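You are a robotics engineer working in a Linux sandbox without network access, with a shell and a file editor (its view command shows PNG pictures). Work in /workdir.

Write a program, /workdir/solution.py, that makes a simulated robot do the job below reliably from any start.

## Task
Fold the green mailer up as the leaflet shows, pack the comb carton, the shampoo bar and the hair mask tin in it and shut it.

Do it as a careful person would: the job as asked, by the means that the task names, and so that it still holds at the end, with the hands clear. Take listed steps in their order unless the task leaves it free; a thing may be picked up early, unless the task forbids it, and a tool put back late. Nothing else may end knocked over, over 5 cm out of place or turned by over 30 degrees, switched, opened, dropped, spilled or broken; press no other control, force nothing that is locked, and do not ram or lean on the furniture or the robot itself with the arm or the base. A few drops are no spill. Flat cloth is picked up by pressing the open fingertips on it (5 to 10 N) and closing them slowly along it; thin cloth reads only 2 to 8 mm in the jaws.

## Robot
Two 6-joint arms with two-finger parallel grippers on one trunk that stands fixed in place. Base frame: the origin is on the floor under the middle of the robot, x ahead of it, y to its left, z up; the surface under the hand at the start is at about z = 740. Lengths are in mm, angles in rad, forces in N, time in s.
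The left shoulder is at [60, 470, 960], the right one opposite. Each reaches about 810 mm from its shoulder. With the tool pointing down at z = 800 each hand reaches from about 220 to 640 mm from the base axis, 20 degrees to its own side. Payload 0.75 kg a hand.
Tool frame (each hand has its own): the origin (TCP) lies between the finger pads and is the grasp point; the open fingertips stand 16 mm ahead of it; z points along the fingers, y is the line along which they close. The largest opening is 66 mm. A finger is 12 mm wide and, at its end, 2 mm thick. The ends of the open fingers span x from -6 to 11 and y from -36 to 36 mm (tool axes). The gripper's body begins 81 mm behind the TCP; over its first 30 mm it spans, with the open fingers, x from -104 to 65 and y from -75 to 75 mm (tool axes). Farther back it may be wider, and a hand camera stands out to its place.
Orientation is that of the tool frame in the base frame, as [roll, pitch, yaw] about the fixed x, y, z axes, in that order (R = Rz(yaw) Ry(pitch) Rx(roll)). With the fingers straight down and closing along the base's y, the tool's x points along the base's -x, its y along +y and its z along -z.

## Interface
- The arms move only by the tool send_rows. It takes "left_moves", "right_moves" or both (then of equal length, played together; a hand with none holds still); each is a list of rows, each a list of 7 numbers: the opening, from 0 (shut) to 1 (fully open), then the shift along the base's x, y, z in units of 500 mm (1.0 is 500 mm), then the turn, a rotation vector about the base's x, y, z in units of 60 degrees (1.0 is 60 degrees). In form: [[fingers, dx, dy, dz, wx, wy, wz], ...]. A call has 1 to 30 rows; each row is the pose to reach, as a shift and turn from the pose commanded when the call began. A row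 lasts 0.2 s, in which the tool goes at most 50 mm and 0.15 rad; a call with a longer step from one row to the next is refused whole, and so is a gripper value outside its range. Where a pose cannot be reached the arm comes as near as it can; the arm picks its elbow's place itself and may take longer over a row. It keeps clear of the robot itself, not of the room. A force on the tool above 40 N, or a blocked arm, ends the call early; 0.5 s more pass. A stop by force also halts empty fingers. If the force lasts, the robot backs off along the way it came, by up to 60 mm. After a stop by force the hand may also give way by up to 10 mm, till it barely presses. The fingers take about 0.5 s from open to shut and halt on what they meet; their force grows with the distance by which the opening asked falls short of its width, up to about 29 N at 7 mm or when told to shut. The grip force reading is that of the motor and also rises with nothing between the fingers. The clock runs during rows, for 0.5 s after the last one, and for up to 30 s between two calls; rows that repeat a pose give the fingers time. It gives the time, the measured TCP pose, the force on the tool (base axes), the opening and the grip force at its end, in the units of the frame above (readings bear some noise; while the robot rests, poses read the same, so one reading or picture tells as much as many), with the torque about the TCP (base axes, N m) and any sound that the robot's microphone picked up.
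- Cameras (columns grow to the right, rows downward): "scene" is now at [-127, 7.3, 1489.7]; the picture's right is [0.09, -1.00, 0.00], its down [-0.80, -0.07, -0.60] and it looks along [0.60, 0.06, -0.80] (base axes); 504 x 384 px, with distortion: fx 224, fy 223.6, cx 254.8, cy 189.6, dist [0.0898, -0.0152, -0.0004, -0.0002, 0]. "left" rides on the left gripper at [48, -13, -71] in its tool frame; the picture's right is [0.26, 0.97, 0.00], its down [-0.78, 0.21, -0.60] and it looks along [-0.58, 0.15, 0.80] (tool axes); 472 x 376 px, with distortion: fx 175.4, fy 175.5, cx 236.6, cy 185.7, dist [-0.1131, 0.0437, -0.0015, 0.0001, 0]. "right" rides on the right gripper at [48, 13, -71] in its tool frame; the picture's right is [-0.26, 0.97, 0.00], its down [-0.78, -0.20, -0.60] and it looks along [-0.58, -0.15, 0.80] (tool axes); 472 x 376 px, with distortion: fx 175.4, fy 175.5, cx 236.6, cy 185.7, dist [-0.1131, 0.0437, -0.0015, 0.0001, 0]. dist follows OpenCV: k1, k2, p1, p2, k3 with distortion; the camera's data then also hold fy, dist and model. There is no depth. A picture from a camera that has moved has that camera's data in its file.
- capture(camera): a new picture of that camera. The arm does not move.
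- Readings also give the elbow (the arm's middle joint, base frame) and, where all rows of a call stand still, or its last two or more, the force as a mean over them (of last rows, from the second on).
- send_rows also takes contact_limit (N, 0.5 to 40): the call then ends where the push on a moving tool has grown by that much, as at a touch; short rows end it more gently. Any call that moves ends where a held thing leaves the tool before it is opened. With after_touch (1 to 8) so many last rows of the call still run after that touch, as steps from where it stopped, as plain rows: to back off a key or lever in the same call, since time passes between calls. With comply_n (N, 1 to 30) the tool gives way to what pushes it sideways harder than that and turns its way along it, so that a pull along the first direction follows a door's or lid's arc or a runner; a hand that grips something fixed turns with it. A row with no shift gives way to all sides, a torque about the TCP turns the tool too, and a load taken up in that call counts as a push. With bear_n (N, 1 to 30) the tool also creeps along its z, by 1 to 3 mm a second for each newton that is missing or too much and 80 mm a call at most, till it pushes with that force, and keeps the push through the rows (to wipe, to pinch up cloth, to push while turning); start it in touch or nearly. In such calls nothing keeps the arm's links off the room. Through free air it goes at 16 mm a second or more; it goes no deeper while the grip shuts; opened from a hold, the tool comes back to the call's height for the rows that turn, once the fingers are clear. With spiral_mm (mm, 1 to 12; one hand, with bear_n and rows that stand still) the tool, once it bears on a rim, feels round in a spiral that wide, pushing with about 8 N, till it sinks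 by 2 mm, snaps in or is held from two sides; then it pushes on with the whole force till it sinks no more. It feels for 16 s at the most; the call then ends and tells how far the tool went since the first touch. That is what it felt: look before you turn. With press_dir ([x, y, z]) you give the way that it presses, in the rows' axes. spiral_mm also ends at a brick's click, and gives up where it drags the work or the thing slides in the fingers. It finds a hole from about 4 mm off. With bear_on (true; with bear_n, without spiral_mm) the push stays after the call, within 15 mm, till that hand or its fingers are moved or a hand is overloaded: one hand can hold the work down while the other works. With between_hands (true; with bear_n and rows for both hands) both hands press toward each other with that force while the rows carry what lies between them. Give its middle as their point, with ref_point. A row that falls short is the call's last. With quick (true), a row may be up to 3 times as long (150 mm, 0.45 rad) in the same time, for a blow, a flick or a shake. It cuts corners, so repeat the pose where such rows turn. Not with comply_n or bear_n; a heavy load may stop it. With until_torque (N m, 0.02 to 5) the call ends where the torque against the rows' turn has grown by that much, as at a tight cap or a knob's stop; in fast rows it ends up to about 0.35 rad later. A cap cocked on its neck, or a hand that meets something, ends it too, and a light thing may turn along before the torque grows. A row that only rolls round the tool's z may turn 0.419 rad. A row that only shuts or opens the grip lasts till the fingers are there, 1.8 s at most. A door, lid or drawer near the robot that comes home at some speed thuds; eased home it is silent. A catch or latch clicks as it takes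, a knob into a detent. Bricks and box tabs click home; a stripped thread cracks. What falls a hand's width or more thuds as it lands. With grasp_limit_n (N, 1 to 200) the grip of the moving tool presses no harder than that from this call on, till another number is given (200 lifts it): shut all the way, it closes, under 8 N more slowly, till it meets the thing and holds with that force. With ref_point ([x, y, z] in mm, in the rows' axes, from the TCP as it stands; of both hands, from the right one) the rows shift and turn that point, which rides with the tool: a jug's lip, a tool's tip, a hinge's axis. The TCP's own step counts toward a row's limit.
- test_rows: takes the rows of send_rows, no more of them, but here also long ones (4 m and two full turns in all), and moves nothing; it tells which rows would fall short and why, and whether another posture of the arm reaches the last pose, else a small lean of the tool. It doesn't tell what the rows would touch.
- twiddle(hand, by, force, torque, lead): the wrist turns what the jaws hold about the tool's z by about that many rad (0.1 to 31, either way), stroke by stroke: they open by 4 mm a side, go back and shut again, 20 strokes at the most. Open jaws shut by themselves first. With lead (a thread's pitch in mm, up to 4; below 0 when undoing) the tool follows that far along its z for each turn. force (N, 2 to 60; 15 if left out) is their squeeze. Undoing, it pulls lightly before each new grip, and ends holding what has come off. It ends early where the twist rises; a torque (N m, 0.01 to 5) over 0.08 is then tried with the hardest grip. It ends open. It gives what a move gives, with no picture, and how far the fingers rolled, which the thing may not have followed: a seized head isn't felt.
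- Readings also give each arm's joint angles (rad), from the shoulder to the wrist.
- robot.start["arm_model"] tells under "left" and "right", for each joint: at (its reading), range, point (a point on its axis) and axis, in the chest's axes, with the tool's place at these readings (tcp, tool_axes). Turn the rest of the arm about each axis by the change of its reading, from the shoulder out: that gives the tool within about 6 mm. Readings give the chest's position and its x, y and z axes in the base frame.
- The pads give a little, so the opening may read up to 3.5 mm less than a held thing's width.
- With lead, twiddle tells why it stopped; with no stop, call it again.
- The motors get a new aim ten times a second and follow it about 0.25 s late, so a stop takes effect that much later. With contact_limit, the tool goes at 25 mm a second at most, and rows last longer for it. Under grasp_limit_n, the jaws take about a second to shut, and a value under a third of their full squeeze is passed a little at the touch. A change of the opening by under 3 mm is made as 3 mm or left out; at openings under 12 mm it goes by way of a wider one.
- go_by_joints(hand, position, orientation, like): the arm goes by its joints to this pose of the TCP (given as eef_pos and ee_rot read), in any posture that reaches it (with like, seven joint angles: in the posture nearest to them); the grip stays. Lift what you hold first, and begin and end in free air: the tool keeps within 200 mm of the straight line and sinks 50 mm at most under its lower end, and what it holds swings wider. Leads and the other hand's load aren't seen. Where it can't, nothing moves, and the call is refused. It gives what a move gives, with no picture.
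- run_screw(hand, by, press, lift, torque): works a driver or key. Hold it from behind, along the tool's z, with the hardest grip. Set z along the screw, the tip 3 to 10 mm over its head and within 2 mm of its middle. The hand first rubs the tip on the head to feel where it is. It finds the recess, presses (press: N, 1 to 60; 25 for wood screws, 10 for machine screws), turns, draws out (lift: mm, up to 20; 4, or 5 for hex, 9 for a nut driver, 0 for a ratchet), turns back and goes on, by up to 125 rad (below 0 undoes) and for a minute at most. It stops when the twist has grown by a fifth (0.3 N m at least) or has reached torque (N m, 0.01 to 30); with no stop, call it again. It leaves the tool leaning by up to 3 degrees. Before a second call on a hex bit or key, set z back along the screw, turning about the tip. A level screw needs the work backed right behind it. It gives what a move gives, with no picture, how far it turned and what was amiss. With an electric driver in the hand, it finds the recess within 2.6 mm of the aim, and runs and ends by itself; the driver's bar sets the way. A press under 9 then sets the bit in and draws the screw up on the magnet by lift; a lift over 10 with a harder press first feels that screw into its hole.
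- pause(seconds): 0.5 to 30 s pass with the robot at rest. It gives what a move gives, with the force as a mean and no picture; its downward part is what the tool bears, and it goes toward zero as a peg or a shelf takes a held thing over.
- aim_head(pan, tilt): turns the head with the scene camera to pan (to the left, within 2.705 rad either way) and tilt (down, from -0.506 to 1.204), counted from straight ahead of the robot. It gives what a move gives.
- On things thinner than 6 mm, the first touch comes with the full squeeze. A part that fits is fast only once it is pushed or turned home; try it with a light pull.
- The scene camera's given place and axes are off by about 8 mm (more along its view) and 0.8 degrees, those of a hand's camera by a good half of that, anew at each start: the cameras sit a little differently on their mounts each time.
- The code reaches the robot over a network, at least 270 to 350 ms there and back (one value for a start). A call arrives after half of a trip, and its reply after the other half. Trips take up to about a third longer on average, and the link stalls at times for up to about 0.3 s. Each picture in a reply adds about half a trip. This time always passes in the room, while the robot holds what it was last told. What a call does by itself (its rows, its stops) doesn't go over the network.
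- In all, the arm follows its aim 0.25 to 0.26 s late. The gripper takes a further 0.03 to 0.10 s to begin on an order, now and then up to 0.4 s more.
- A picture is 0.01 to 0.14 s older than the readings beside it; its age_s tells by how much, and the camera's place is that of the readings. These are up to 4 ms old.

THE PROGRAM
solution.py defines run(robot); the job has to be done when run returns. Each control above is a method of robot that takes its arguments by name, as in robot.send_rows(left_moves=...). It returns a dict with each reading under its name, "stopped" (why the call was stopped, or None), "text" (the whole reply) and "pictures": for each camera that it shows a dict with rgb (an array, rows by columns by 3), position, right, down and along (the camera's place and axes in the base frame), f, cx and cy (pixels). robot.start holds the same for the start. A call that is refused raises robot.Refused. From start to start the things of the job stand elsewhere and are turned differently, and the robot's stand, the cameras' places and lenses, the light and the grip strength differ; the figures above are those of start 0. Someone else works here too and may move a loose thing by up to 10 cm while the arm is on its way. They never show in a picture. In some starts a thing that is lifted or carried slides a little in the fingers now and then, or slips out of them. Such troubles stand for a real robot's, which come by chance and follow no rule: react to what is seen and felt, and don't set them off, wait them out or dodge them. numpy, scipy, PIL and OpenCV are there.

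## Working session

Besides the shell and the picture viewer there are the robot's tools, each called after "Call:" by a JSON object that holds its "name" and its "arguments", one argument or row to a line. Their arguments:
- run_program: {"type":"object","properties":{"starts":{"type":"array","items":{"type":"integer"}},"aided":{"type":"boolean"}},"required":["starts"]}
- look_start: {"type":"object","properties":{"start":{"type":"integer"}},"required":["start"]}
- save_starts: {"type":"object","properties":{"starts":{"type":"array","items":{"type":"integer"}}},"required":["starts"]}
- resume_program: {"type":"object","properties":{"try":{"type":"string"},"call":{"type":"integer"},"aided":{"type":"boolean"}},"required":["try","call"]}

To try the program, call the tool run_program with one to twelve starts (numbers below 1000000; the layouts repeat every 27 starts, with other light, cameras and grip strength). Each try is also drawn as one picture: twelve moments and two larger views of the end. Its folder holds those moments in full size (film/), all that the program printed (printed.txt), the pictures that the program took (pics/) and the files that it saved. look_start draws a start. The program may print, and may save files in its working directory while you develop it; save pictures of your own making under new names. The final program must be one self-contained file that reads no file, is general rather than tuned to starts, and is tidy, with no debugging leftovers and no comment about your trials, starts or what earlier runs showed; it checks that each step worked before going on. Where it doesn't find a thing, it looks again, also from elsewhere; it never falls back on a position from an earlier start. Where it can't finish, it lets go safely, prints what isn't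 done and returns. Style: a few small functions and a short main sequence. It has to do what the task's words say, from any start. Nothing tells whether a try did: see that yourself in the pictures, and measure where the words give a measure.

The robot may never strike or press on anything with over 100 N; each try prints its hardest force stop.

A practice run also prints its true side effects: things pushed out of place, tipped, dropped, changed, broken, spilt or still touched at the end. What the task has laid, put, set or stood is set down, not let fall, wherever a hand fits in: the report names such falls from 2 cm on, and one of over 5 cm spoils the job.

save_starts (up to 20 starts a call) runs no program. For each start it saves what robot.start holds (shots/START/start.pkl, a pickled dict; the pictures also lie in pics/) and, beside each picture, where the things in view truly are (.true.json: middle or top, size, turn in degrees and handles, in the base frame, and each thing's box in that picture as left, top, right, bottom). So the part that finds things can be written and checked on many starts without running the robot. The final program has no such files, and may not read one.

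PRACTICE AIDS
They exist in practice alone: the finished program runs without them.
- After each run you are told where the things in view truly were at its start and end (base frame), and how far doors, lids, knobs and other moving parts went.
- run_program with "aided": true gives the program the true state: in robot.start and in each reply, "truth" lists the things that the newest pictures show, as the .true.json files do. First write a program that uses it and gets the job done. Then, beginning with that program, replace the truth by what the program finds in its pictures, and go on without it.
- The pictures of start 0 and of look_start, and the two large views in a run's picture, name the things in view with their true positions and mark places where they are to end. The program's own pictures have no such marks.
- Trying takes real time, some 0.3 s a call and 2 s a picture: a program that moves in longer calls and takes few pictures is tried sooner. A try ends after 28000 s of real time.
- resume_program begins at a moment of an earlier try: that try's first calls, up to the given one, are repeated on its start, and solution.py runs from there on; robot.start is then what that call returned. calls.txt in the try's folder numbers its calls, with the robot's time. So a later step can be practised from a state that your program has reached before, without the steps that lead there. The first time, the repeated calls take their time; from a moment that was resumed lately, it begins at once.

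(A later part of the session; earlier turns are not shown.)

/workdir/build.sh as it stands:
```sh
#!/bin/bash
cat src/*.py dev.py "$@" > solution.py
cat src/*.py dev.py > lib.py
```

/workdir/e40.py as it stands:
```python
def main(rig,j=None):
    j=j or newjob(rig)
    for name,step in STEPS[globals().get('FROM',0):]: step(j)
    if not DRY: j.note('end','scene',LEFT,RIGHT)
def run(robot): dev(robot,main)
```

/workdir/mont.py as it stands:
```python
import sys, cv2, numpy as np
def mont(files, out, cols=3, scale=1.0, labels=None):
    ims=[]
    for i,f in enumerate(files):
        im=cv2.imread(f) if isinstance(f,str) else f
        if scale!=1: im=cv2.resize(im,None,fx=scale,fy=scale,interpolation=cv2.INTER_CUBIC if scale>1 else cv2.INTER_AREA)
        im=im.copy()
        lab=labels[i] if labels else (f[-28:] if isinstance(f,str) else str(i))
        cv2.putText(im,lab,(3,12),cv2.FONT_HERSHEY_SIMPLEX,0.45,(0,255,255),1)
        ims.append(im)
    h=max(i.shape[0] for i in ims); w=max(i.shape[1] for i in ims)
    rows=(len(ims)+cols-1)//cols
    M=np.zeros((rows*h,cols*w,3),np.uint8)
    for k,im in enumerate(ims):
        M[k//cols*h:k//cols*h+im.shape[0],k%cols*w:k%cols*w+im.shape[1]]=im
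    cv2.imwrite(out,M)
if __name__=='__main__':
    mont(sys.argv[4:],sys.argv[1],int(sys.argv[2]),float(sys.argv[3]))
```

Call:
{"name": "run_program", "arguments": {
  "starts": [2,3],
  "aided": true
}}

```text
start 2: the program ran to its end; ended at 132 s after 55 calls; force stops 0; side effects: none; picture: runs/091_start2/film.png
truly, at the start (base frame, mm): green mailer middle [317.0, -165.0, 741.0], turned -97.0 degrees; comb carton middle [531.0, 133.0, 748.0], turned -119.0 degrees; green mailer inside top [321.0, -165.0, 743.0], turned -97.0 degrees; shampoo bar middle [322.0, 144.0, 750.0], turned -71.0 degrees; hair mask tin middle [403.0, 164.0, 749.0], turned -87.0 degrees; green mailer back wall middle [411.0, -176.0, 741.0], turned to -0.0 degrees (shut 90.0, open 0.0); green mailer right back ear middle [395.0, -291.0, 741.0], turned to 0.0 degrees (shut 90.0, open 0.0); green mailer right outer wall middle [301.0, -293.0, 741.0], turned to -0.0 degrees (shut 90.0, open 0.0); green mailer lid middle [503.0, -187.0, 741.0], turned to -0.0 degrees (shut 90.0, open 0.0); green mailer right wall top middle [297.0, -331.0, 741.0], turned to 0.0 degrees (shut 90.0, open 0.0); green mailer right lid wing middle [490.0, -294.0, 741.0], turned to 0.0 degrees (shut 90.0, open 0.0); green mailer front wall middle [223.0, -153.0, 741.0], turned to 0.0 degrees (shut 90.0, open 0.0); green mailer left back ear middle [423.0, -60.0, 741.0], turned to 0.0 degrees (shut 90.0, open 0.0); green mailer right front ear middle [210.0, -269.0, 741.0], turned to -0.0 degrees (shut 90.0, open 0.0); green mailer left outer wall middle [332.0, -36.0, 741.0], turned to -0.0 degrees (shut 90.0, open 0.0); green mailer right inner wall middle [292.0, -369.0,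 741.0], turned to 0.0 degrees (shut 90.0, open 0.0)
truly, at the end (base frame, mm): green mailer middle [317.0, -165.0, 742.0], turned -97.0 degrees; comb carton middle [531.0, 133.0, 748.0], turned -119.0 degrees; green mailer inside top [321.0, -165.0, 743.0], turned -97.0 degrees; shampoo bar middle [318.0, 32.0, 753.0], turned -80.0 degrees; hair mask tin middle [403.0, 164.0, 749.0], turned -87.0 degrees; green mailer right wall top middle [297.0, -331.0, 742.0], turned to 0.0 degrees (shut 90.0, open 0.0); green mailer right inner wall middle [292.0, -369.0, 742.0], turned to 0.0 degrees (shut 90.0, open 0.0); green mailer right outer wall middle [301.0, -293.0, 742.0], turned to 0.0 degrees (shut 90.0, open 0.0); green mailer right back ear middle [395.0, -291.0, 742.0], turned to 0.0 degrees (shut 90.0, open 0.0); green mailer right front ear middle [210.0, -269.0, 742.0], turned to 0.0 degrees (shut 90.0, open 0.0); green mailer right lid wing middle [490.0, -294.0, 742.0], turned to 0.0 degrees (shut 90.0, open 0.0); green mailer back wall middle [411.0, -176.0, 742.0], turned to -0.0 degrees (shut 90.0, open 0.0); green mailer lid middle [503.0, -187.0, 741.0], turned to 0.0 degrees (shut 90.0, open 0.0); green mailer front wall middle [223.0, -153.0, 742.0], turned to 0.0 degrees (shut 90.0, open 0.0); green mailer tuck flap middle [591.0, -197.0, 741.0], turned to 0.0 degrees (shut 90.0, open 0.0); green mailer left back ear middle [423.0, -60.0, 742.0], turned to -0.0 degrees (shut 90.0, open 0.0)
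truly, parts that move: green mailer back wall turns from 90 (shut) to 0 (open) degrees: -0 at the start, -0 to -0 on the way, -0 at the end; green mailer right back ear turns from 90 (shut) to 0 (open) degrees: 0 at the start, 0 to 0 on the way, 0 at the end; green mailer right outer wall turns from 90 (shut) to 0 (open) degrees: -0 at the start, -0 to -0 on the way, 0 at the end; green mailer lid turns from 90 (shut) to 0 (open) degrees: -0 at the start, -0 to -0 on the way, 0 at the end; green mailer right wall top turns from 90 (shut) to 0 (open) degrees: 0 at the start, 0 to 0 on the way, 0 at the end; green mailer right lid wing turns from 90 (shut) to 0 (open) degrees: 0 at the start, 0 to 0 on the way, 0 at the end; green mailer front wall turns from 90 (shut) to 0 (open) degrees: 0 at the start, 0 to 0 on the way, 0 at the end; green mailer left back ear turns from 90 (shut) to 0 (open) degrees: 0 at the start, 0 to 0 on the way, -0 at the end
mode [0] [269.2, 108.4, 1063.6]
Stopped: test with a good in the hand. Not done: setting the goods aside, raising the front and back walls, folding the left side, folding the right side, packing the goods, shutting the lid.

start 3: the program ran to its end; ended at 468 s after 159 calls; force stops 0; side effects: none; picture: runs/091_start3/film.png
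truly, at the start (base frame, mm): green mailer middle [343.0, -100.0, 741.0], turned -106.0 degrees; comb carton middle [564.0, 165.0, 748.0], turned 141.0 degrees; green mailer inside top [347.0, -101.0, 743.0], turned -106.0 degrees; shampoo bar middle [304.0, 251.0, 750.0], turned -176.0 degrees; hair mask tin middle [441.0, 270.0, 749.0], turned -106.0 degrees; green mailer front wall middle [253.0, -73.0, 741.0], turned to 0.0 degrees (shut 90.0, open 0.0); green mailer back wall middle [434.0, -126.0, 741.0], turned to -0.0 degrees (shut 90.0, open 0.0); green mailer left outer wall middle [379.0, 24.0, 741.0], turned to -0.0 degrees (shut 90.0, open 0.0); green mailer left front ear middle [286.0, 38.0, 741.0], turned to -0.0 degrees (shut 90.0, open 0.0); green mailer left back ear middle [465.0, -14.0, 741.0], turned to 0.0 degrees (shut 90.0, open 0.0); green mailer right outer wall middle [307.0, -223.0, 741.0], turned to -0.0 degrees (shut 90.0, open 0.0); green mailer left wall top middle [390.0, 62.0, 741.0], turned to 0.0 degrees (shut 90.0, open 0.0); green mailer right front ear middle [221.0, -185.0, 741.0], turned to -0.0 degrees (shut 90.0, open 0.0); green mailer right back ear middle [400.0, -237.0, 741.0], turned to 0.0 degrees (shut 90.0, open 0.0); green mailer right wall top middle [296.0, -261.0, 741.0], turned to 0.0 degrees (shut 90.0, open 0.0); green mailer left inner wall middle [401.0, 98.0, 741.0], turned to 0.0 degrees (shut 90.0, open 0.0)
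truly, at the end (base frame, mm): green mailer middle [375.0, -53.0, 741.0], turned -116.0 degrees; comb carton middle [478.0, -647.0, 748.0], turned 20.0 degrees; green mailer inside top [378.0, -55.0, 743.0], turned -116.0 degrees; shampoo bar middle [351.0, -644.0, 750.0], turned 60.0 degrees; hair mask tin middle [351.0, -774.0, 749.0], turned 73.0 degrees; green mailer right lid wing middle [460.0, -216.0, 834.0], turned to 0.8 degrees (shut 90.0, open 0.0); green mailer right back ear middle [389.0, -175.0, 782.0], turned to 60.1 degrees (shut 90.0, open 0.0); green mailer right inner wall middle [284.0, -238.0, 742.0], turned to -0.0 degrees (shut 90.0, open 0.0); green mailer right wall top middle [300.0, -204.0, 742.0], turned to 0.0 degrees (shut 90.0, open 0.0); green mailer right outer wall middle [318.0, -169.0, 742.0], turned to 0.2 degrees (shut 90.0, open 0.0); green mailer tuck flap middle [563.0, -146.0, 898.0], turned to 0.1 degrees (shut 90.0, open 0.0); green mailer right front ear middle [258.0, -121.0, 775.0], turned to -34.6 degrees (shut 90.0, open 0.0); green mailer left inner wall middle [439.0, 77.0, 836.0], turned to 3.4 degrees (shut 90.0, open 0.0); green mailer lid middle [508.0, -119.0, 834.0], turned to 0.2 degrees (shut 90.0, open 0.0); green mailer left wall top middle [437.0, 73.0, 798.0], turned to 32.7 degrees (shut 90.0, open 0.0); green mailer back wall middle [450.0, -90.0, 767.0], turned to 45.8 degrees (shut 90.0, open 0.0)
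truly, parts that move: green mailer front wall turns from 90 (shut) to 0 (open) degrees: 0 at the start, 0 to 152.1 on the way, 89.1 at the end; green mailer back wall turns from 90 (shut) to 0 (open) degrees: -0 at the start, -0.5 to 92.4 on the way, 45.8 at the end; green mailer left outer wall turns from 90 (shut) to 0 (open) degrees: -0 at the start, -0 to 90.3 on the way, 90.3 at the end; green mailer left front ear turns from 90 (shut) to 0 (open) degrees: -0 at the start, -45.5 to 123.7 on the way, 87.1 at the end; green mailer left back ear turns from 90 (shut) to 0 (open) degrees: 0 at the start, 0 to 106.3 on the way, 87.4 at the end; green mailer right outer wall turns from 90 (shut) to 0 (open) degrees: -0 at the start, -0.1 to 0.8 on the way, 0.2 at the end; green mailer left wall top turns from 90 (shut) to 0 (open) degrees: 0 at the start, 0 to 62.6 on the way, 32.7 at the end; green mailer right front ear turns from 90 (shut) to 0 (open) degrees: -0 at the start, -45.5 to -0 on the way, -34.6 at the end
mode [1] [333.1, 254.2, 1058.9]
Stopped: test with the ear held. Not done: folding the left side, folding the right side, packing the goods, shutting the lid.
```

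```bash
cd /workdir && cat src/*.py > solution.py && python3 -c "import solution" && md5sum solution.py && wc solution.py && ls runs | sed 's/.*start//' | sort -n | uniq | tr '\n' ' '
```

```text
7ca77869fc7f606b97df848719f2a606  solution.py
 1655  9588 72518 solution.py
0 2 3 4 5 7 9 10 12 13 17 20 21 24 40 101 102 103 104 105 106 107 108 109 110 111 112 113 114 115 116 117 118 119 120 121 122 123 124 125 126 127 128 129 130 131 132 133 134 135 136 137 
```

Call:
{"name": "run_program", "arguments": {
  "starts": [200,201,202,203,204,205]
}}

```text
start 200: the program ran to its end; ended at 323 s after 127 calls; force stops 0; side effects: none; picture: runs/092_start200/film.png
truly, at the start (base frame, mm): green mailer middle [388.0, -117.0, 741.0], turned -119.0 degrees; comb carton middle [605.0, 161.0, 748.0], turned -67.0 degrees; green mailer inside top [391.0, -119.0, 743.0], turned -119.0 degrees; shampoo bar middle [366.0, 145.0, 750.0], turned -83.0 degrees; hair mask tin middle [497.0, 172.0, 749.0], turned 87.0 degrees; green mailer front wall middle [305.0, -71.0, 741.0], turned to 0.0 degrees (shut 90.0, open 0.0); green mailer right front ear middle [250.0, -174.0, 741.0], turned to -0.0 degrees (shut 90.0, open 0.0); green mailer left front ear middle [362.0, 30.0, 741.0], turned to -0.0 degrees (shut 90.0, open 0.0); green mailer right outer wall middle [326.0, -230.0, 741.0], turned to -0.0 degrees (shut 90.0, open 0.0); green mailer left outer wall middle [450.0, -3.0, 741.0], turned to -0.0 degrees (shut 90.0, open 0.0); green mailer back wall middle [471.0, -162.0, 741.0], turned to -0.0 degrees (shut 90.0, open 0.0); green mailer right wall top middle [307.0, -264.0, 741.0], turned to 0.0 degrees (shut 90.0, open 0.0); green mailer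 left wall top middle [468.0, 31.0, 741.0], turned to 0.0 degrees (shut 90.0, open 0.0); green mailer right back ear middle [414.0, -263.0, 741.0], turned to 0.0 degrees (shut 90.0, open 0.0); green mailer left back ear middle [525.0, -59.0, 741.0], turned to 0.0 degrees (shut 90.0, open 0.0); green mailer right inner wall middle [289.0, -297.0, 741.0], turned to 0.0 degrees (shut 90.0, open 0.0)
truly, at the end (base frame, mm): green mailer middle [503.0, 6.0, 741.0], turned -147.0 degrees; comb carton middle [340.0, -771.0, 748.0], turned -160.0 degrees; green mailer inside top [505.0, 3.0, 743.0], turned -147.0 degrees; shampoo bar middle [346.0, -640.0, 750.0], turned -120.0 degrees; hair mask tin middle [477.0, -639.0, 749.0], turned -12.0 degrees; green mailer right lid wing middle [508.0, -198.0, 793.0], turned to -1.4 degrees (shut 90.0, open 0.0); green mailer right inner wall middle [332.0, -107.0, 755.0], turned to 0.8 degrees (shut 90.0, open 0.0); green mailer right back ear middle [457.0, -113.0, 779.0], turned to 56.1 degrees (shut 90.0, open 0.0); green mailer right wall top middle [364.0, -86.0, 750.0], turned to 0.7 degrees (shut 90.0, open 0.0); green mailer right outer wall middle [396.0, -65.0, 745.0], turned to 6.4 degrees (shut 90.0, open 0.0); green mailer front wall middle [451.0, 85.0, 742.0], turned to 0.1 degrees (shut 90.0, open 0.0); green mailer left front ear middle [549.0, 148.0, 742.0], turned to 1.1 degrees (shut 90.0, open 0.0); green mailer tuck flap middle [647.0, -212.0, 809.0], turned to -0.0 degrees (shut 90.0, open 0.0); green mailer lid middle [599.0, -138.0, 793.0], turned to -25.7 degrees (shut 90.0, open 0.0); green mailer right front ear middle [355.0, 20.0, 746.0], turned to 8.8 degrees (shut 90.0, open 0.0); green mailer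 back wall middle [552.0, -67.0, 762.0], turned to 35.9 degrees (shut 90.0, open 0.0)
truly, parts that move: green mailer front wall turns from 90 (shut) to 0 (open) degrees: 0 at the start, 0 to 12.1 on the way, 0.1 at the end; green mailer right front ear turns from 90 (shut) to 0 (open) degrees: -0 at the start, -0 to 20.7 on the way, 8.8 at the end; green mailer left front ear turns from 90 (shut) to 0 (open) degrees: -0 at the start, -2.6 to 1.1 on the way, 1.1 at the end; green mailer right outer wall turns from 90 (shut) to 0 (open) degrees: -0 at the start, -1.7 to 23.4 on the way, 6.4 at the end; green mailer left outer wall turns from 90 (shut) to 0 (open) degrees: -0 at the start, -0.6 to 0.5 on the way, -0.6 at the end; green mailer back wall turns from 90 (shut) to 0 (open) degrees: -0 at the start, -0.6 to 78.7 on the way, 35.9 at the end; green mailer right wall top turns from 90 (shut) to 0 (open) degrees: 0 at the start, -1.5 to 1 on the way, 0.7 at the end; green mailer left wall top turns from 90 (shut) to 0 (open) degrees: 0 at the start, 0 to 0.4 on the way, 0.4 at the end
Stopped: the mailer is not to be seen in the shape that it should have. Not done: raising the front and back walls, folding the left side, folding the right side, packing the goods, shutting the lid.

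start 201: the program ran to its end; ended at 967 s after 313 calls; force stops 0; side effects: none; picture: runs/092_start201/film.png
truly, at the start (base frame, mm): green mailer middle [357.0, -157.0, 741.0], turned -117.0 degrees; comb carton middle [441.0, 167.0, 748.0], turned -130.0 degrees; green mailer inside top [361.0, -158.0, 743.0], turned -117.0 degrees; shampoo bar middle [594.0, 53.0, 750.0], turned -111.0 degrees; hair mask tin middle [321.0, 94.0, 749.0], turned -115.0 degrees; green mailer left inner wall middle [452.0, 27.0, 741.0], turned to 0.0 degrees (shut 90.0, open 0.0); green mailer back wall middle [442.0, -200.0, 741.0], turned to -0.0 degrees (shut 90.0, open 0.0); green mailer left wall top middle [434.0, -7.0, 741.0], turned to 0.0 degrees (shut 90.0, open 0.0); green mailer left front ear middle [328.0, -11.0, 741.0], turned to -0.0 degrees (shut 90.0, open 0.0); green mailer front wall middle [274.0, -114.0, 741.0], turned to 0.0 degrees (shut 90.0, open 0.0); green mailer right outer wall middle [298.0, -271.0, 741.0], turned to -0.0 degrees (shut 90.0, open 0.0); green mailer right back ear middle [387.0, -303.0, 741.0], turned to 0.0 degrees (shut 90.0, open 0.0); green mailer left outer wall middle [416.0, -42.0, 741.0], turned to -0.0 degrees (shut 90.0, open 0.0); green mailer left back ear middle [493.0, -96.0, 741.0], turned to 0.0 degrees (shut 90.0, open 0.0); green mailer lid middle [524.0, -242.0, 741.0], turned to -0.0 degrees (shut 90.0, open 0.0); green mailer right wall top middle [281.0, -306.0, 741.0], turned to 0.0 degrees (shut 90.0, open 0.0)
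truly, at the end (base frame, mm): green mailer left wall top middle [371.0, 186.0, 813.0], turned to 74.3 degrees (shut 90.0, open 0.0); green mailer left outer wall middle [370.0, 190.0, 777.0], turned to 89.8 degrees (shut 90.0, open 0.0); green mailer lid middle [400.0, 101.0, 813.0], turned to 88.1 degrees (shut 90.0, open 0.0); green mailer tuck flap middle [346.0, 83.0, 782.0], turned to 91.5 degrees (shut 90.0, open 0.0); green mailer front wall middle [343.0, 82.0, 777.0], turned to 89.3 degrees (shut 90.0, open 0.0); green mailer right wall top middle [428.0, 15.0, 813.0], turned to 89.4 degrees (shut 90.0, open 0.0); green mailer right outer wall middle [429.0, 12.0, 777.0], turned to 89.6 degrees (shut 90.0, open 0.0)
truly, parts that move: green mailer left inner wall turns from 90 (shut) to 0 (open) degrees: 0 at the start, 0 to 109.5 on the way, 104.9 at the end; green mailer back wall turns from 90 (shut) to 0 (open) degrees: -0 at the start, -0.6 to 92.3 on the way, 91.1 at the end; green mailer left wall top turns from 90 (shut) to 0 (open) degrees: 0 at the start, 0 to 97.3 on the way, 74.3 at the end; green mailer left front ear turns from 90 (shut) to 0 (open) degrees: -0 at the start, -45.4 to 122.6 on the way, 89.6 at the end; green mailer front wall turns from 90 (shut) to 0 (open) degrees: 0 at the start, 0 to 152.1 on the way, 89.3 at the end; green mailer right outer wall turns from 90 (shut) to 0 (open) degrees: -0 at the start, -0 to 90.3 on the way, 89.6 at the end; green mailer right back ear turns from 90 (shut) to 0 (open) degrees: 0 at the start, 0 to 156.5 on the way, 89.6 at the end; green mailer left outer wall turns from 90 (shut) to 0 (open) degrees: -0 at the start, -0 to 90.3 on the way, 89.8 at the end
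The mailer is folded, packed and shut.

start 202: the program ran to its end; ended at 896 s after 300 calls; force stops 0; side effects: none; picture: runs/092_start202/film.png
truly, at the start (base frame, mm): green mailer middle [300.0, -200.0, 741.0], turned -109.0 degrees; comb carton middle [544.0, -54.0, 748.0], turned 172.0 degrees; green mailer inside top [303.0, -201.0, 743.0], turned -109.0 degrees; shampoo bar middle [401.0, 115.0, 750.0], turned -41.0 degrees; hair mask tin middle [527.0, 161.0, 749.0], turned -67.0 degrees; green mailer left inner wall middle [365.0, -4.0, 741.0], turned to 0.0 degrees (shut 90.0, open 0.0); green mailer left wall top middle [353.0, -41.0, 741.0], turned to 0.0 degrees (shut 90.0, open 0.0); green mailer back wall middle [389.0, -230.0, 741.0], turned to -0.0 degrees (shut 90.0, open 0.0); green mailer right back ear middle [351.0, -340.0, 741.0], turned to 0.0 degrees (shut 90.0, open 0.0); green mailer left outer wall middle [341.0, -77.0, 741.0], turned to -0.0 degrees (shut 90.0, open 0.0); green mailer right outer wall middle [258.0, -322.0, 741.0], turned to -0.0 degrees (shut 90.0, open 0.0); green mailer lid middle [477.0, -259.0, 741.0], turned to -0.0 degrees (shut 90.0, open 0.0); green mailer left back ear middle [425.0, -119.0, 741.0], turned to 0.0 degrees (shut 90.0, open 0.0); green mailer front wall middle [210.0, -170.0, 741.0], turned to 0.0 degrees (shut 90.0, open 0.0); green mailer right lid wing middle [443.0, -362.0, 741.0], turned to 0.0 degrees (shut 90.0, open 0.0); green mailer right wall top middle [246.0, -359.0, 741.0], turned to 0.0 degrees (shut 90.0, open 0.0)
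truly, at the end (base frame, mm): green mailer right wall top middle [416.0, -104.0, 813.0], turned to 88.8 degrees (shut 90.0, open 0.0); green mailer left wall top middle [413.0, 76.0, 812.0], turned to 90.7 degrees (shut 90.0, open 0.0); green mailer right outer wall middle [416.0, -107.0, 777.0], turned to 89.6 degrees (shut 90.0, open 0.0); green mailer right inner wall middle [416.0, -100.0, 778.0], turned to 90.7 degrees (shut 90.0, open 0.0); green mailer left outer wall middle [413.0, 80.0, 777.0], turned to 89.6 degrees (shut 90.0, open 0.0); green mailer left inner wall middle [413.0, 73.0, 777.0], turned to 88.7 degrees (shut 90.0, open 0.0); green mailer lid middle [415.0, -14.0, 810.0], turned to 91.2 degrees (shut 90.0, open 0.0); green mailer front wall middle [355.0, -15.0, 777.0], turned to 89.3 degrees (shut 90.0, open 0.0)
truly, parts that move: green mailer left inner wall turns from 90 (shut) to 0 (open) degrees: 0 at the start, 0 to 109.4 on the way, 88.7 at the end; green mailer left wall top turns from 90 (shut) to 0 (open) degrees: 0 at the start, 0 to 94.9 on the way, 90.7 at the end; green mailer back wall turns from 90 (shut) to 0 (open) degrees: -0 at the start, -0.5 to 92.3 on the way, 91.1 at the end; green mailer right back ear turns from 90 (shut) to 0 (open) degrees: 0 at the start, 0 to 161.7 on the way, 89.5 at the end; green mailer left outer wall turns from 90 (shut) to 0 (open) degrees: -0 at the start, -0 to 90.3 on the way, 89.6 at the end; green mailer right outer wall turns from 90 (shut) to 0 (open) degrees: -0 at the start, -0.2 to 90.3 on the way, 89.6 at the end; green mailer lid turns from 90 (shut) to 0 (open) degrees: -0 at the start, -1.5 to 91.2 on the way, 91.2 at the end; green mailer left back ear turns from 90 (shut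) to 0 (open) degrees: 0 at the start, 0 to 106 on the way, 89.5 at the end
The mailer is folded, packed and shut.

start 203: the program ran to its end; ended at 907 s after 296 calls; force stops 0; side effects: none; picture: runs/092_start203/film.png
truly, at the start (base frame, mm): green mailer middle [395.0, -198.0, 741.0], turned -115.0 degrees; comb carton middle [409.0, 223.0, 748.0], turned 167.0 degrees; green mailer inside top [399.0, -200.0, 743.0], turned -115.0 degrees; shampoo bar middle [312.0, 139.0, 750.0], turned -13.0 degrees; hair mask tin middle [516.0, 129.0, 749.0], turned -156.0 degrees; green mailer front wall middle [310.0, -159.0, 741.0], turned to 0.0 degrees (shut 90.0, open 0.0); green mailer left front ear middle [359.0, -54.0, 741.0], turned to -0.0 degrees (shut 90.0, open 0.0); green mailer left outer wall middle [449.0, -81.0, 741.0], turned to -0.0 degrees (shut 90.0, open 0.0); green mailer right front ear middle [262.0, -265.0, 741.0], turned to -0.0 degrees (shut 90.0, open 0.0); green mailer left wall top middle [465.0, -46.0, 741.0], turned to 0.0 degrees (shut 90.0, open 0.0); green mailer right outer wall middle [341.0, -316.0, 741.0], turned to -0.0 degrees (shut 90.0, open 0.0); green mailer back wall middle [481.0, -238.0, 741.0], turned to -0.0 degrees (shut 90.0, open 0.0); green mailer left inner wall middle [481.0, -11.0, 741.0], turned to 0.0 degrees (shut 90.0, open 0.0); green mailer left back ear middle [528.0, -132.0, 741.0], turned to 0.0 degrees (shut 90.0, open 0.0); green mailer right wall top middle [325.0, -351.0, 741.0], turned to 0.0 degrees (shut 90.0, open 0.0); green mailer right back ear middle [431.0, -343.0, 741.0], turned to 0.0 degrees (shut 90.0, open 0.0)
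truly, at the end (base frame, mm): green mailer right wall top middle [411.0, -110.0, 812.0], turned to 90.5 degrees (shut 90.0, open 0.0); green mailer right outer wall middle [411.0, -113.0, 777.0], turned to 89.6 degrees (shut 90.0, open 0.0); green mailer right inner wall middle [411.0, -106.0, 777.0], turned to 88.9 degrees (shut 90.0, open 0.0); green mailer left wall top middle [413.0, 70.0, 812.0], turned to 93.1 degrees (shut 90.0, open 0.0); green mailer left outer wall middle [413.0, 74.0, 777.0], turned to 89.6 degrees (shut 90.0, open 0.0); green mailer left inner wall middle [413.0, 67.0, 777.0], turned to 86.3 degrees (shut 90.0, open 0.0); green mailer lid middle [412.0, -20.0, 810.0], turned to 91.2 degrees (shut 90.0, open 0.0); green mailer front wall middle [352.0, -19.0, 777.0], turned to 89.3 degrees (shut 90.0, open 0.0)
truly, parts that move: green mailer front wall turns from 90 (shut) to 0 (open) degrees: 0 at the start, 0 to 159.3 on the way, 89.3 at the end; green mailer left front ear turns from 90 (shut) to 0 (open) degrees: -0 at the start, -70.8 to 127 on the way, 89.5 at the end; green mailer left outer wall turns from 90 (shut) to 0 (open) degrees: -0 at the start, -0.1 to 90.3 on the way, 89.6 at the end; green mailer right front ear turns from 90 (shut) to 0 (open) degrees: -0 at the start, -70.8 to 123.1 on the way, 89.5 at the end; green mailer left wall top turns from 90 (shut) to 0 (open) degrees: 0 at the start, 0 to 97 on the way, 93.1 at the end; green mailer right outer wall turns from 90 (shut) to 0 (open) degrees: -0 at the start, -0.1 to 90.3 on the way, 89.6 at the end; green mailer back wall turns from 90 (shut) to 0 (open) degrees: -0 at the start, -0.5 to 92.4 on the way, 91.1 at the end; green mailer left inner wall turns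 from 90 (shut) to 0 (open) degrees: 0 at the start, 0 to 107.3 on the way, 86.3 at the end
The mailer is folded, packed and shut.

start 204: the program ran to its end; ended at 491 s after 165 calls; force stops 1, the hardest at 40 N; side effects: none; picture: runs/092_start204/film.png
truly, at the start (base frame, mm): green mailer middle [319.0, -130.0, 741.0], turned -63.0 degrees; comb carton middle [566.0, 238.0, 748.0], turned -43.0 degrees; green mailer inside top [323.0, -128.0, 743.0], turned -63.0 degrees; shampoo bar middle [293.0, 233.0, 750.0], turned 2.0 degrees; hair mask tin middle [386.0, 181.0, 749.0], turned -169.0 degrees; green mailer back wall middle [403.0, -87.0, 741.0], turned to -0.0 degrees (shut 90.0, open 0.0); green mailer left back ear middle [349.0, 16.0, 741.0], turned to 0.0 degrees (shut 90.0, open 0.0); green mailer left outer wall middle [260.0, -16.0, 741.0], turned to -0.0 degrees (shut 90.0, open 0.0); green mailer front wall middle [235.0, -173.0, 741.0], turned to 0.0 degrees (shut 90.0, open 0.0); green mailer left lid wing middle [436.0, 52.0, 741.0], turned to 0.0 degrees (shut 90.0, open 0.0); green mailer right back ear middle [455.0, -191.0, 741.0], turned to 0.0 degrees (shut 90.0, open 0.0); green mailer right outer wall middle [378.0, -245.0, 741.0], turned to -0.0 degrees (shut 90.0, open 0.0); green mailer lid middle [486.0, -45.0, 741.0], turned to -0.0 degrees (shut 90.0, open 0.0); green mailer left wall top middle [242.0, 19.0, 741.0], turned to 0.0 degrees (shut 90.0, open 0.0); green mailer left front ear middle [183.0, -69.0, 741.0], turned to -0.0 degrees (shut 90.0, open 0.0); green mailer right front ear middle [289.0, -276.0, 741.0], turned to -0.0 degrees (shut 90.0, open 0.0)
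truly, at the end (base frame, mm): green mailer middle [391.0, -50.0, 741.0], turned -123.0 degrees; comb carton middle [358.0, -774.0, 748.0], turned -160.0 degrees; green mailer inside top [394.0, -52.0, 743.0], turned -123.0 degrees; shampoo bar middle [489.0, -644.0, 750.0], turned -100.0 degrees; hair mask tin middle [359.0, -648.0, 749.0], turned 130.0 degrees; green mailer right lid wing middle [455.0, -221.0, 836.0], turned to 0.6 degrees (shut 90.0, open 0.0); green mailer right back ear middle [390.0, -173.0, 782.0], turned to 59.6 degrees (shut 90.0, open 0.0); green mailer right inner wall middle [279.0, -223.0, 742.0], turned to 0.0 degrees (shut 90.0, open 0.0); green mailer right wall top middle [300.0, -191.0, 742.0], turned to 0.0 degrees (shut 90.0, open 0.0); green mailer tuck flap middle [565.0, -163.0, 901.0], turned to 0.1 degrees (shut 90.0, open 0.0); green mailer right outer wall middle [321.0, -158.0, 742.0], turned to 0.0 degrees (shut 90.0, open 0.0); green mailer lid middle [514.0, -130.0, 836.0], turned to 0.2 degrees (shut 90.0, open 0.0); green mailer right front ear middle [267.0, -102.0, 775.0], turned to -35.9 degrees (shut 90.0, open 0.0); green mailer left inner wall middle [463.0, 62.0, 837.0], turned to 3.0 degrees (shut 90.0, open 0.0); green mailer back wall middle [461.0, -95.0, 768.0], turned to 47.0 degrees (shut 90.0, open 0.0); green mailer left wall top middle [466.0, 66.0, 799.0], turned to 45.1 degrees (shut 90.0, open 0.0)
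truly, parts that move: green mailer back wall turns from 90 (shut) to 0 (open) degrees: -0 at the start, -0.2 to 92.4 on the way, 47 at the end; green mailer left back ear turns from 90 (shut) to 0 (open) degrees: 0 at the start, 0 to 105 on the way, 89.1 at the end; green mailer left outer wall turns from 90 (shut) to 0 (open) degrees: -0 at the start, -0 to 90.3 on the way, 90.1 at the end; green mailer front wall turns from 90 (shut) to 0 (open) degrees: 0 at the start, 0 to 155 on the way, 88.1 at the end; green mailer left lid wing turns from 90 (shut) to 0 (open) degrees: 0 at the start, 0 to 1.1 on the way, 1 at the end; green mailer right back ear turns from 90 (shut) to 0 (open) degrees: 0 at the start, 0 to 92.1 on the way, 59.6 at the end; green mailer right outer wall turns from 90 (shut) to 0 (open) degrees: -0 at the start, -0.1 to 0.6 on the way, 0 at the end; green mailer lid turns from 90 (shut) to 0 (open) degrees: -0 at the start, -0.2 to 1.2 on the way, 0.2 at the end
Stopped: stopped in row 24 (left hand): the force on the tool passed its limit at 40 N (the readings are from after the stop); the commanded pose is now the measured one. Not done: folding the left side, folding the right side, packing the goods, shutting the lid.

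start 205: the program ran to its end; ended at 923 s after 298 calls; force stops 0; side effects: none; picture: runs/092_start205/film.png
truly, at the start (base frame, mm): green mailer middle [312.0, -93.0, 741.0], turned -67.0 degrees; comb carton middle [424.0, 241.0, 748.0], turned -109.0 degrees; green mailer inside top [315.0, -92.0, 743.0], turned -67.0 degrees; shampoo bar middle [603.0, 223.0, 750.0], turned -158.0 degrees; hair mask tin middle [333.0, 206.0, 749.0], turned 160.0 degrees; green mailer back wall middle [399.0, -56.0, 741.0], turned to -0.0 degrees (shut 90.0, open 0.0); green mailer left back ear middle [351.0, 50.0, 741.0], turned to 0.0 degrees (shut 90.0, open 0.0); green mailer left outer wall middle [261.0, 25.0, 741.0], turned to -0.0 degrees (shut 90.0, open 0.0); green mailer right back ear middle [443.0, -163.0, 741.0], turned to 0.0 degrees (shut 90.0, open 0.0); green mailer front wall middle [225.0, -131.0, 741.0], turned to 0.0 degrees (shut 90.0, open 0.0); green mailer lid middle [484.0, -19.0, 741.0], turned to -0.0 degrees (shut 90.0, open 0.0); green mailer right outer wall middle [363.0, -212.0, 741.0], turned to -0.0 degrees (shut 90.0, open 0.0); green mailer left wall top middle [245.0, 61.0, 741.0], turned to 0.0 degrees (shut 90.0, open 0.0); green mailer left lid wing middle [441.0, 81.0, 741.0], turned to 0.0 degrees (shut 90.0, open 0.0); green mailer left front ear middle [180.0, -23.0, 741.0], turned to -0.0 degrees (shut 90.0, open 0.0); green mailer right wall top middle [378.0, -248.0, 741.0], turned to 0.0 degrees (shut 90.0, open 0.0)
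truly, at the end (base frame, mm): green mailer right wall top middle [423.0, -104.0, 813.0], turned to 89.7 degrees (shut 90.0, open 0.0); green mailer right outer wall middle [423.0, -107.0, 777.0], turned to 89.6 degrees (shut 90.0, open 0.0); green mailer left wall top middle [423.0, 77.0, 813.0], turned to 89.8 degrees (shut 90.0, open 0.0); green mailer right inner wall middle [423.0, -100.0, 778.0], turned to 89.8 degrees (shut 90.0, open 0.0); green mailer left outer wall middle [424.0, 80.0, 777.0], turned to 89.6 degrees (shut 90.0, open 0.0); green mailer left inner wall middle [423.0, 73.0, 778.0], turned to 89.6 degrees (shut 90.0, open 0.0); green mailer lid middle [423.0, -14.0, 810.0], turned to 91.2 degrees (shut 90.0, open 0.0); green mailer front wall middle [364.0, -13.0, 777.0], turned to 89.3 degrees (shut 90.0, open 0.0)
truly, parts that move: green mailer back wall turns from 90 (shut) to 0 (open) degrees: -0 at the start, -0.5 to 92.4 on the way, 91.1 at the end; green mailer left back ear turns from 90 (shut) to 0 (open) degrees: 0 at the start, 0 to 102.4 on the way, 89.5 at the end; green mailer left outer wall turns from 90 (shut) to 0 (open) degrees: -0 at the start, -0 to 90.3 on the way, 89.6 at the end; green mailer right back ear turns from 90 (shut) to 0 (open) degrees: 0 at the start, 0 to 161.9 on the way, 89.5 at the end; green mailer front wall turns from 90 (shut) to 0 (open) degrees: 0 at the start, 0 to 150.4 on the way, 89.3 at the end; green mailer lid turns from 90 (shut) to 0 (open) degrees: -0 at the start, -1.5 to 91.2 on the way, 91.2 at the end; green mailer right outer wall turns from 90 (shut) to 0 (open) degrees: -0 at the start, -0 to 90.3 on the way, 89.6 at the end; green mailer left wall top turns from 90 (shut)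 to 0 (open) degrees: 0 at the start, 0 to 96.8 on the way, 89.8 at the end
The mailer is folded, packed and shut.
```

```bash
cd /workdir && cp solution.py final_v1.py && ./build.sh e40.py && ls runs/092_start200/pics | grep png | tail -12 | tr '\n' ' ' && tail -12 runs/092_start200/calls.txt | cut -c1-150 && python3 mont.py v/a.png 3 1.0 $(ls runs/092_start200/pics/*.png | tail -9)
```

```text
134_left.png 135_right.png 142_left.png 143_right.png 144_scene.png 145_left.png 146_right.png 152_left.png 153_right.png 154_scene.png 155_left.png 156_right.png 116 304.0 s send_rows
117 305.0 s go_by_joints
118 306.1 s go_by_joints
119 307.2 s go_by_joints
120 308.3 s send_rows
121 308.7 s capture
122 309.2 s capture
123 309.9 s capture
124 310.8 s capture
125 311.6 s capture
126 317.9 s send_rows
127 323.0 s send_rows
```

View /workdir/v/a.png

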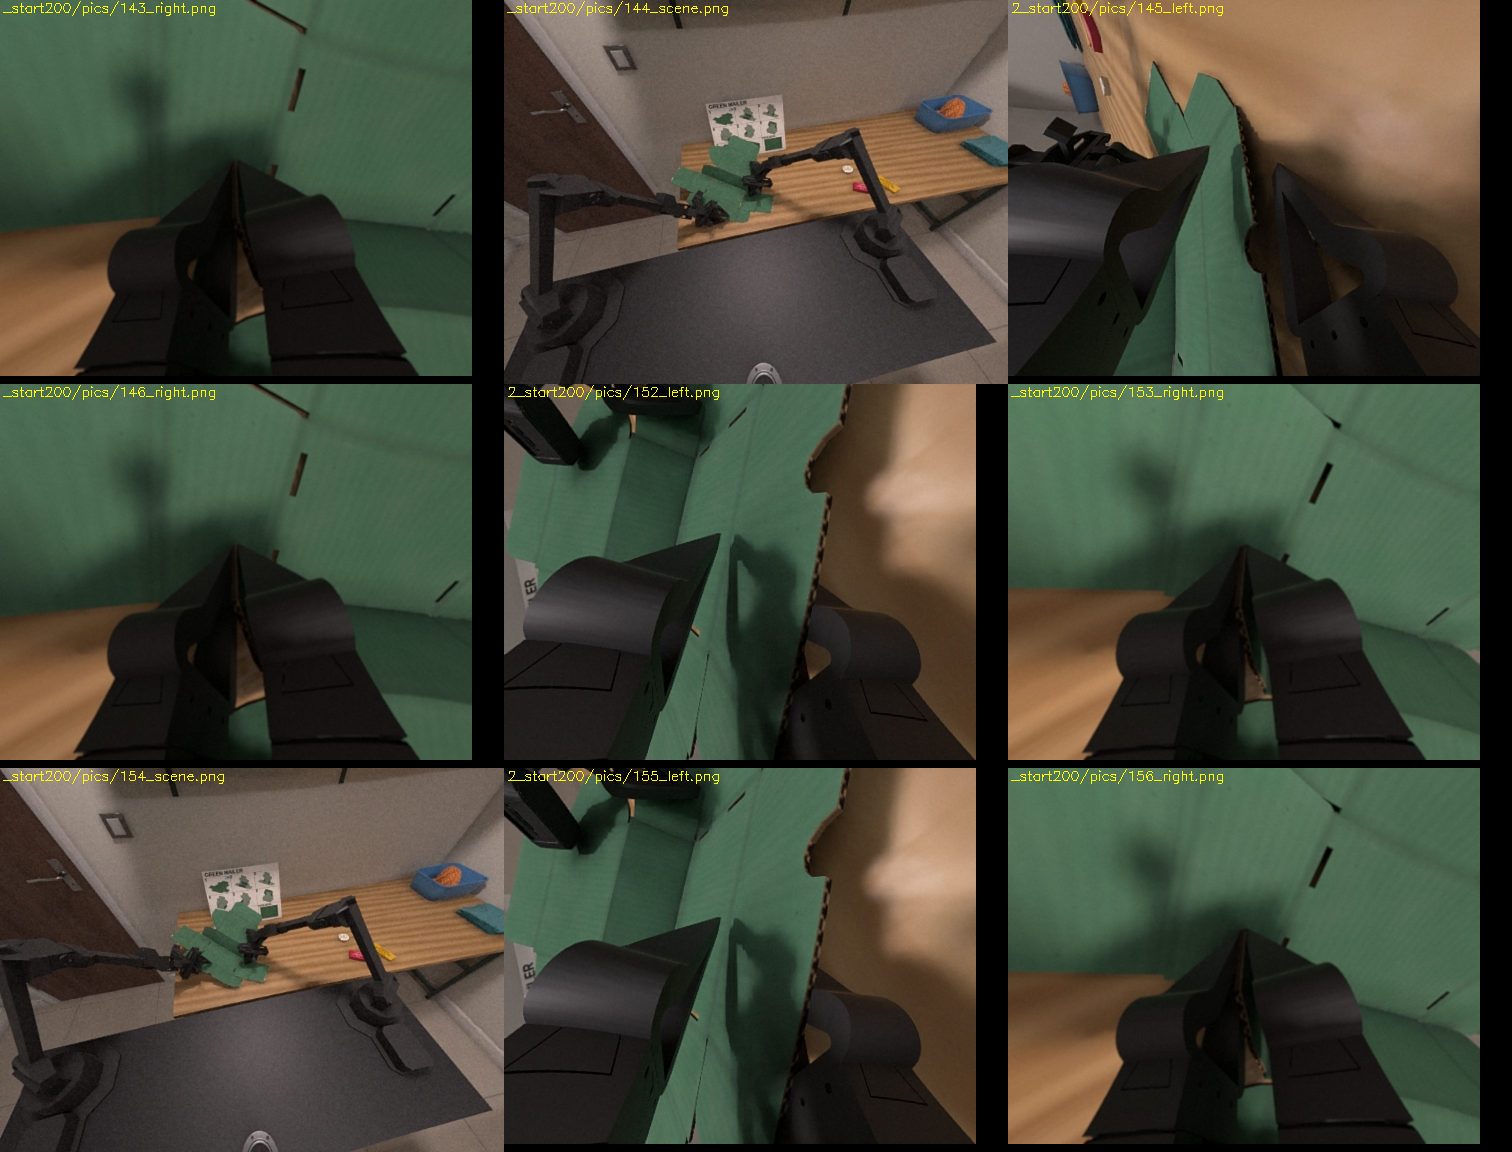

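Call:
{"name": "run_program", "arguments": {
  "starts": [200,201,204],
  "aided": true
}}

```text
start 200: the program ran to its end; ended at 668 s after 235 calls; force stops 0; side effects: none; picture: runs/093_start200/film.png
truly, at the start (base frame, mm): green mailer middle [388.0, -117.0, 741.0], turned -119.0 degrees; comb carton middle [605.0, 161.0, 748.0], turned -67.0 degrees; green mailer inside top [391.0, -119.0, 743.0], turned -119.0 degrees; shampoo bar middle [366.0, 145.0, 750.0], turned -83.0 degrees; hair mask tin middle [497.0, 172.0, 749.0], turned 87.0 degrees; green mailer front wall middle [305.0, -71.0, 741.0], turned to 0.0 degrees (shut 90.0, open 0.0); green mailer right front ear middle [250.0, -174.0, 741.0], turned to -0.0 degrees (shut 90.0, open 0.0); green mailer left front ear middle [362.0, 30.0, 741.0], turned to -0.0 degrees (shut 90.0, open 0.0); green mailer right outer wall middle [326.0, -230.0, 741.0], turned to -0.0 degrees (shut 90.0, open 0.0); green mailer left outer wall middle [450.0, -3.0, 741.0], turned to -0.0 degrees (shut 90.0, open 0.0); green mailer back wall middle [471.0, -162.0, 741.0], turned to -0.0 degrees (shut 90.0, open 0.0); green mailer right wall top middle [307.0, -264.0, 741.0], turned to 0.0 degrees (shut 90.0, open 0.0); green mailer left wall top middle [468.0, 31.0, 741.0], turned to 0.0 degrees (shut 90.0, open 0.0); green mailer right back ear middle [414.0, -263.0, 741.0], turned to 0.0 degrees (shut 90.0, open 0.0); green mailer left back ear middle [525.0, -59.0, 741.0], turned to 0.0 degrees (shut 90.0, open 0.0); green mailer right inner wall middle [289.0, -297.0, 741.0], turned to 0.0 degrees (shut 90.0, open 0.0)
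truly, at the end (base frame, mm): green mailer middle [399.0, -17.0, 741.0], turned -90.0 degrees; comb carton middle [346.0, -842.0, 748.0], turned -156.0 degrees; green mailer inside top [403.0, -17.0, 743.0], turned -90.0 degrees; shampoo bar middle [347.0, -639.0, 750.0], turned -120.0 degrees; hair mask tin middle [477.0, -640.0, 749.0], turned -12.0 degrees; green mailer left lid wing middle [461.0, 91.0, 870.0], turned to -0.3 degrees (shut 90.0, open 0.0); green mailer left wall top middle [400.0, 73.0, 812.0], turned to 91.2 degrees (shut 90.0, open 0.0); green mailer left outer wall middle [400.0, 77.0, 777.0], turned to 89.6 degrees (shut 90.0, open 0.0); green mailer left inner wall middle [400.0, 69.0, 777.0], turned to 88.2 degrees (shut 90.0, open 0.0); green mailer lid middle [461.0, -17.0, 870.0], turned to -1.1 degrees (shut 90.0, open 0.0); green mailer tuck flap middle [464.0, -17.0, 959.0], turned to 0.0 degrees (shut 90.0, open 0.0); green mailer front wall middle [340.0, -17.0, 777.0], turned to 90.0 degrees (shut 90.0, open 0.0); green mailer back wall middle [459.0, -17.0, 777.0], turned to 89.3 degrees (shut 90.0, open 0.0); green mailer right wall top middle [399.0, -107.0, 812.0], turned to 91.2 degrees (shut 90.0, open 0.0); green mailer right inner wall middle [399.0, -103.0, 777.0], turned to 88.2 degrees (shut 90.0, open 0.0); green mailer right lid wing middle [461.0, -126.0, 870.0], turned to -1.4 degrees (shut 90.0, open 0.0)
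truly, parts that move: green mailer front wall turns from 90 (shut) to 0 (open) degrees: 0 at the start, 0 to 155.1 on the way, 90 at the end; green mailer right front ear turns from 90 (shut) to 0 (open) degrees: -0 at the start, -55.8 to 123.4 on the way, 89.5 at the end; green mailer left front ear turns from 90 (shut) to 0 (open) degrees: -0 at the start, -55.8 to 122.9 on the way, 89.5 at the end; green mailer right outer wall turns from 90 (shut) to 0 (open) degrees: -0 at the start, -0.1 to 90.3 on the way, 89.6 at the end; green mailer left outer wall turns from 90 (shut) to 0 (open) degrees: -0 at the start, -0 to 90.4 on the way, 89.6 at the end; green mailer back wall turns from 90 (shut) to 0 (open) degrees: -0 at the start, -0.6 to 92.4 on the way, 89.3 at the end; green mailer right wall top turns from 90 (shut) to 0 (open) degrees: 0 at the start, 0 to 96 on the way, 91.2 at the end; green mailer left wall top turns from 90 (shut) to 0 (open) degrees: 0 at the start, 0 to 94.7 on the way, 91.2 at the end

start 201: the program ran to its end; ended at 1020 s after 336 calls; force stops 0; side effects: none; picture: runs/093_start201/film.png
truly, at the start (base frame, mm): green mailer middle [357.0, -157.0, 741.0], turned -117.0 degrees; comb carton middle [441.0, 167.0, 748.0], turned -130.0 degrees; green mailer inside top [361.0, -158.0, 743.0], turned -117.0 degrees; shampoo bar middle [594.0, 53.0, 750.0], turned -111.0 degrees; hair mask tin middle [321.0, 94.0, 749.0], turned -115.0 degrees; green mailer left inner wall middle [452.0, 27.0, 741.0], turned to 0.0 degrees (shut 90.0, open 0.0); green mailer back wall middle [442.0, -200.0, 741.0], turned to -0.0 degrees (shut 90.0, open 0.0); green mailer left wall top middle [434.0, -7.0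, 741.0], turned to 0.0 degrees (shut 90.0, open 0.0); green mailer left front ear middle [328.0, -11.0, 741.0], turned to -0.0 degrees (shut 90.0, open 0.0); green mailer front wall middle [274.0, -114.0, 741.0], turned to 0.0 degrees (shut 90.0, open 0.0); green mailer right outer wall middle [298.0, -271.0, 741.0], turned to -0.0 degrees (shut 90.0, open 0.0); green mailer right back ear middle [387.0, -303.0, 741.0], turned to 0.0 degrees (shut 90.0, open 0.0); green mailer left outer wall middle [416.0, -42.0, 741.0], turned to -0.0 degrees (shut 90.0, open 0.0); green mailer left back ear middle [493.0, -96.0, 741.0], turned to 0.0 degrees (shut 90.0, open 0.0); green mailer lid middle [524.0, -242.0, 741.0], turned to -0.0 degrees (shut 90.0, open 0.0); green mailer right wall top middle [281.0, -306.0, 741.0], turned to 0.0 degrees (shut 90.0, open 0.0)
truly, at the end (base frame, mm): green mailer right wall top middle [419.0, -97.0, 813.0], turned to 89.2 degrees (shut 90.0, open 0.0); green mailer left wall top middle [407.0, 83.0, 813.0], turned to 89.5 degrees (shut 90.0, open 0.0); green mailer right outer wall middle [420.0, -101.0, 777.0], turned to 89.6 degrees (shut 90.0, open 0.0); green mailer left outer wall middle [407.0, 86.0, 777.0], turned to 89.6 degrees (shut 90.0, open 0.0); green mailer left inner wall middle [407.0, 79.0, 778.0], turned to 89.9 degrees (shut 90.0, open 0.0); green mailer lid middle [413.0, -7.0, 810.0], turned to 91.2 degrees (shut 90.0, open 0.0); green mailer front wall middle [354.0, -11.0, 777.0], turned to 89.3 degrees (shut 90.0, open 0.0)
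truly, parts that move: green mailer left inner wall turns from 90 (shut) to 0 (open) degrees: 0 at the start, 0 to 108.4 on the way, 89.9 at the end; green mailer back wall turns from 90 (shut) to 0 (open) degrees: -0 at the start, -0.6 to 92.4 on the way, 91.1 at the end; green mailer left wall top turns from 90 (shut) to 0 (open) degrees: 0 at the start, 0 to 97.4 on the way, 89.5 at the end; green mailer left front ear turns from 90 (shut) to 0 (open) degrees: -0 at the start, -50.9 to 126.5 on the way, 89.5 at the end; green mailer front wall turns from 90 (shut) to 0 (open) degrees: 0 at the start, -0.1 to 153.7 on the way, 89.3 at the end; green mailer right outer wall turns from 90 (shut) to 0 (open) degrees: -0 at the start, -0 to 90.3 on the way, 89.6 at the end; green mailer right back ear turns from 90 (shut) to 0 (open) degrees: 0 at the start, 0 to 156.7 on the way, 89.5 at the end; green mailer left outer wall turns from 90 (shut) to 0 (open) degrees: -0 at the start, -0 to 90.3 on the way, 89.6 at the end

start 204: the program ran to its end; ended at 961 s after 307 calls; force stops 0; side effects: none; picture: runs/093_start204/film.png
truly, at the start (base frame, mm): green mailer middle [319.0, -130.0, 741.0], turned -63.0 degrees; comb carton middle [566.0, 238.0, 748.0], turned -43.0 degrees; green mailer inside top [323.0, -128.0, 743.0], turned -63.0 degrees; shampoo bar middle [293.0, 233.0, 750.0], turned 2.0 degrees; hair mask tin middle [386.0, 181.0, 749.0], turned -169.0 degrees; green mailer back wall middle [403.0, -87.0, 741.0], turned to -0.0 degrees (shut 90.0, open 0.0); green mailer left back ear middle [349.0, 16.0, 741.0], turned to 0.0 degrees (shut 90.0, open 0.0); green mailer left outer wall middle [260.0, -16.0, 741.0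], turned to -0.0 degrees (shut 90.0, open 0.0); green mailer front wall middle [235.0, -173.0, 741.0], turned to 0.0 degrees (shut 90.0, open 0.0); green mailer left lid wing middle [436.0, 52.0, 741.0], turned to 0.0 degrees (shut 90.0, open 0.0); green mailer right back ear middle [455.0, -191.0, 741.0], turned to 0.0 degrees (shut 90.0, open 0.0); green mailer right outer wall middle [378.0, -245.0, 741.0], turned to -0.0 degrees (shut 90.0, open 0.0); green mailer lid middle [486.0, -45.0, 741.0], turned to -0.0 degrees (shut 90.0, open 0.0); green mailer left wall top middle [242.0, 19.0, 741.0], turned to 0.0 degrees (shut 90.0, open 0.0); green mailer left front ear middle [183.0, -69.0, 741.0], turned to -0.0 degrees (shut 90.0, open 0.0); green mailer right front ear middle [289.0, -276.0, 741.0], turned to -0.0 degrees (shut 90.0, open 0.0)
truly, at the end (base frame, mm): green mailer right wall top middle [424.0, -106.0, 812.0], turned to 91.1 degrees (shut 90.0, open 0.0); green mailer right outer wall middle [425.0, -110.0, 777.0], turned to 89.6 degrees (shut 90.0, open 0.0); green mailer right inner wall middle [424.0, -102.0, 777.0], turned to 88.3 degrees (shut 90.0, open 0.0); green mailer left wall top middle [421.0, 74.0, 812.0], turned to 91.9 degrees (shut 90.0, open 0.0); green mailer left outer wall middle [421.0, 77.0, 777.0], turned to 89.6 degrees (shut 90.0, open 0.0); green mailer left inner wall middle [421.0, 70.0, 777.0], turned to 87.6 degrees (shut 90.0, open 0.0); green mailer lid middle [423.0, -16.0, 810.0], turned to 91.2 degrees (shut 90.0, open 0.0); green mailer front wall middle [363.0, -17.0, 777.0], turned to 89.3 degrees (shut 90.0, open 0.0)
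truly, parts that move: green mailer back wall turns from 90 (shut) to 0 (open) degrees: -0 at the start, -0.4 to 92.4 on the way, 91.1 at the end; green mailer left back ear turns from 90 (shut) to 0 (open) degrees: 0 at the start, 0 to 102.5 on the way, 89.5 at the end; green mailer left outer wall turns from 90 (shut) to 0 (open) degrees: -0 at the start, -0 to 90.3 on the way, 89.6 at the end; green mailer front wall turns from 90 (shut) to 0 (open) degrees: 0 at the start, 0 to 158.9 on the way, 89.3 at the end; green mailer left lid wing turns from 90 (shut) to 0 (open) degrees: 0 at the start, 0 to 172 on the way, 98.7 at the end; green mailer right back ear turns from 90 (shut) to 0 (open) degrees: 0 at the start, 0 to 161.3 on the way, 89.5 at the end; green mailer right outer wall turns from 90 (shut) to 0 (open) degrees: -0 at the start, -0 to 90.3 on the way, 89.6 at the end; green mailer lid turns from 90 (shut) to 0 (open) degrees: -0 at the start, -4.6 to 91.2 on the way, 91.2 at the end
```

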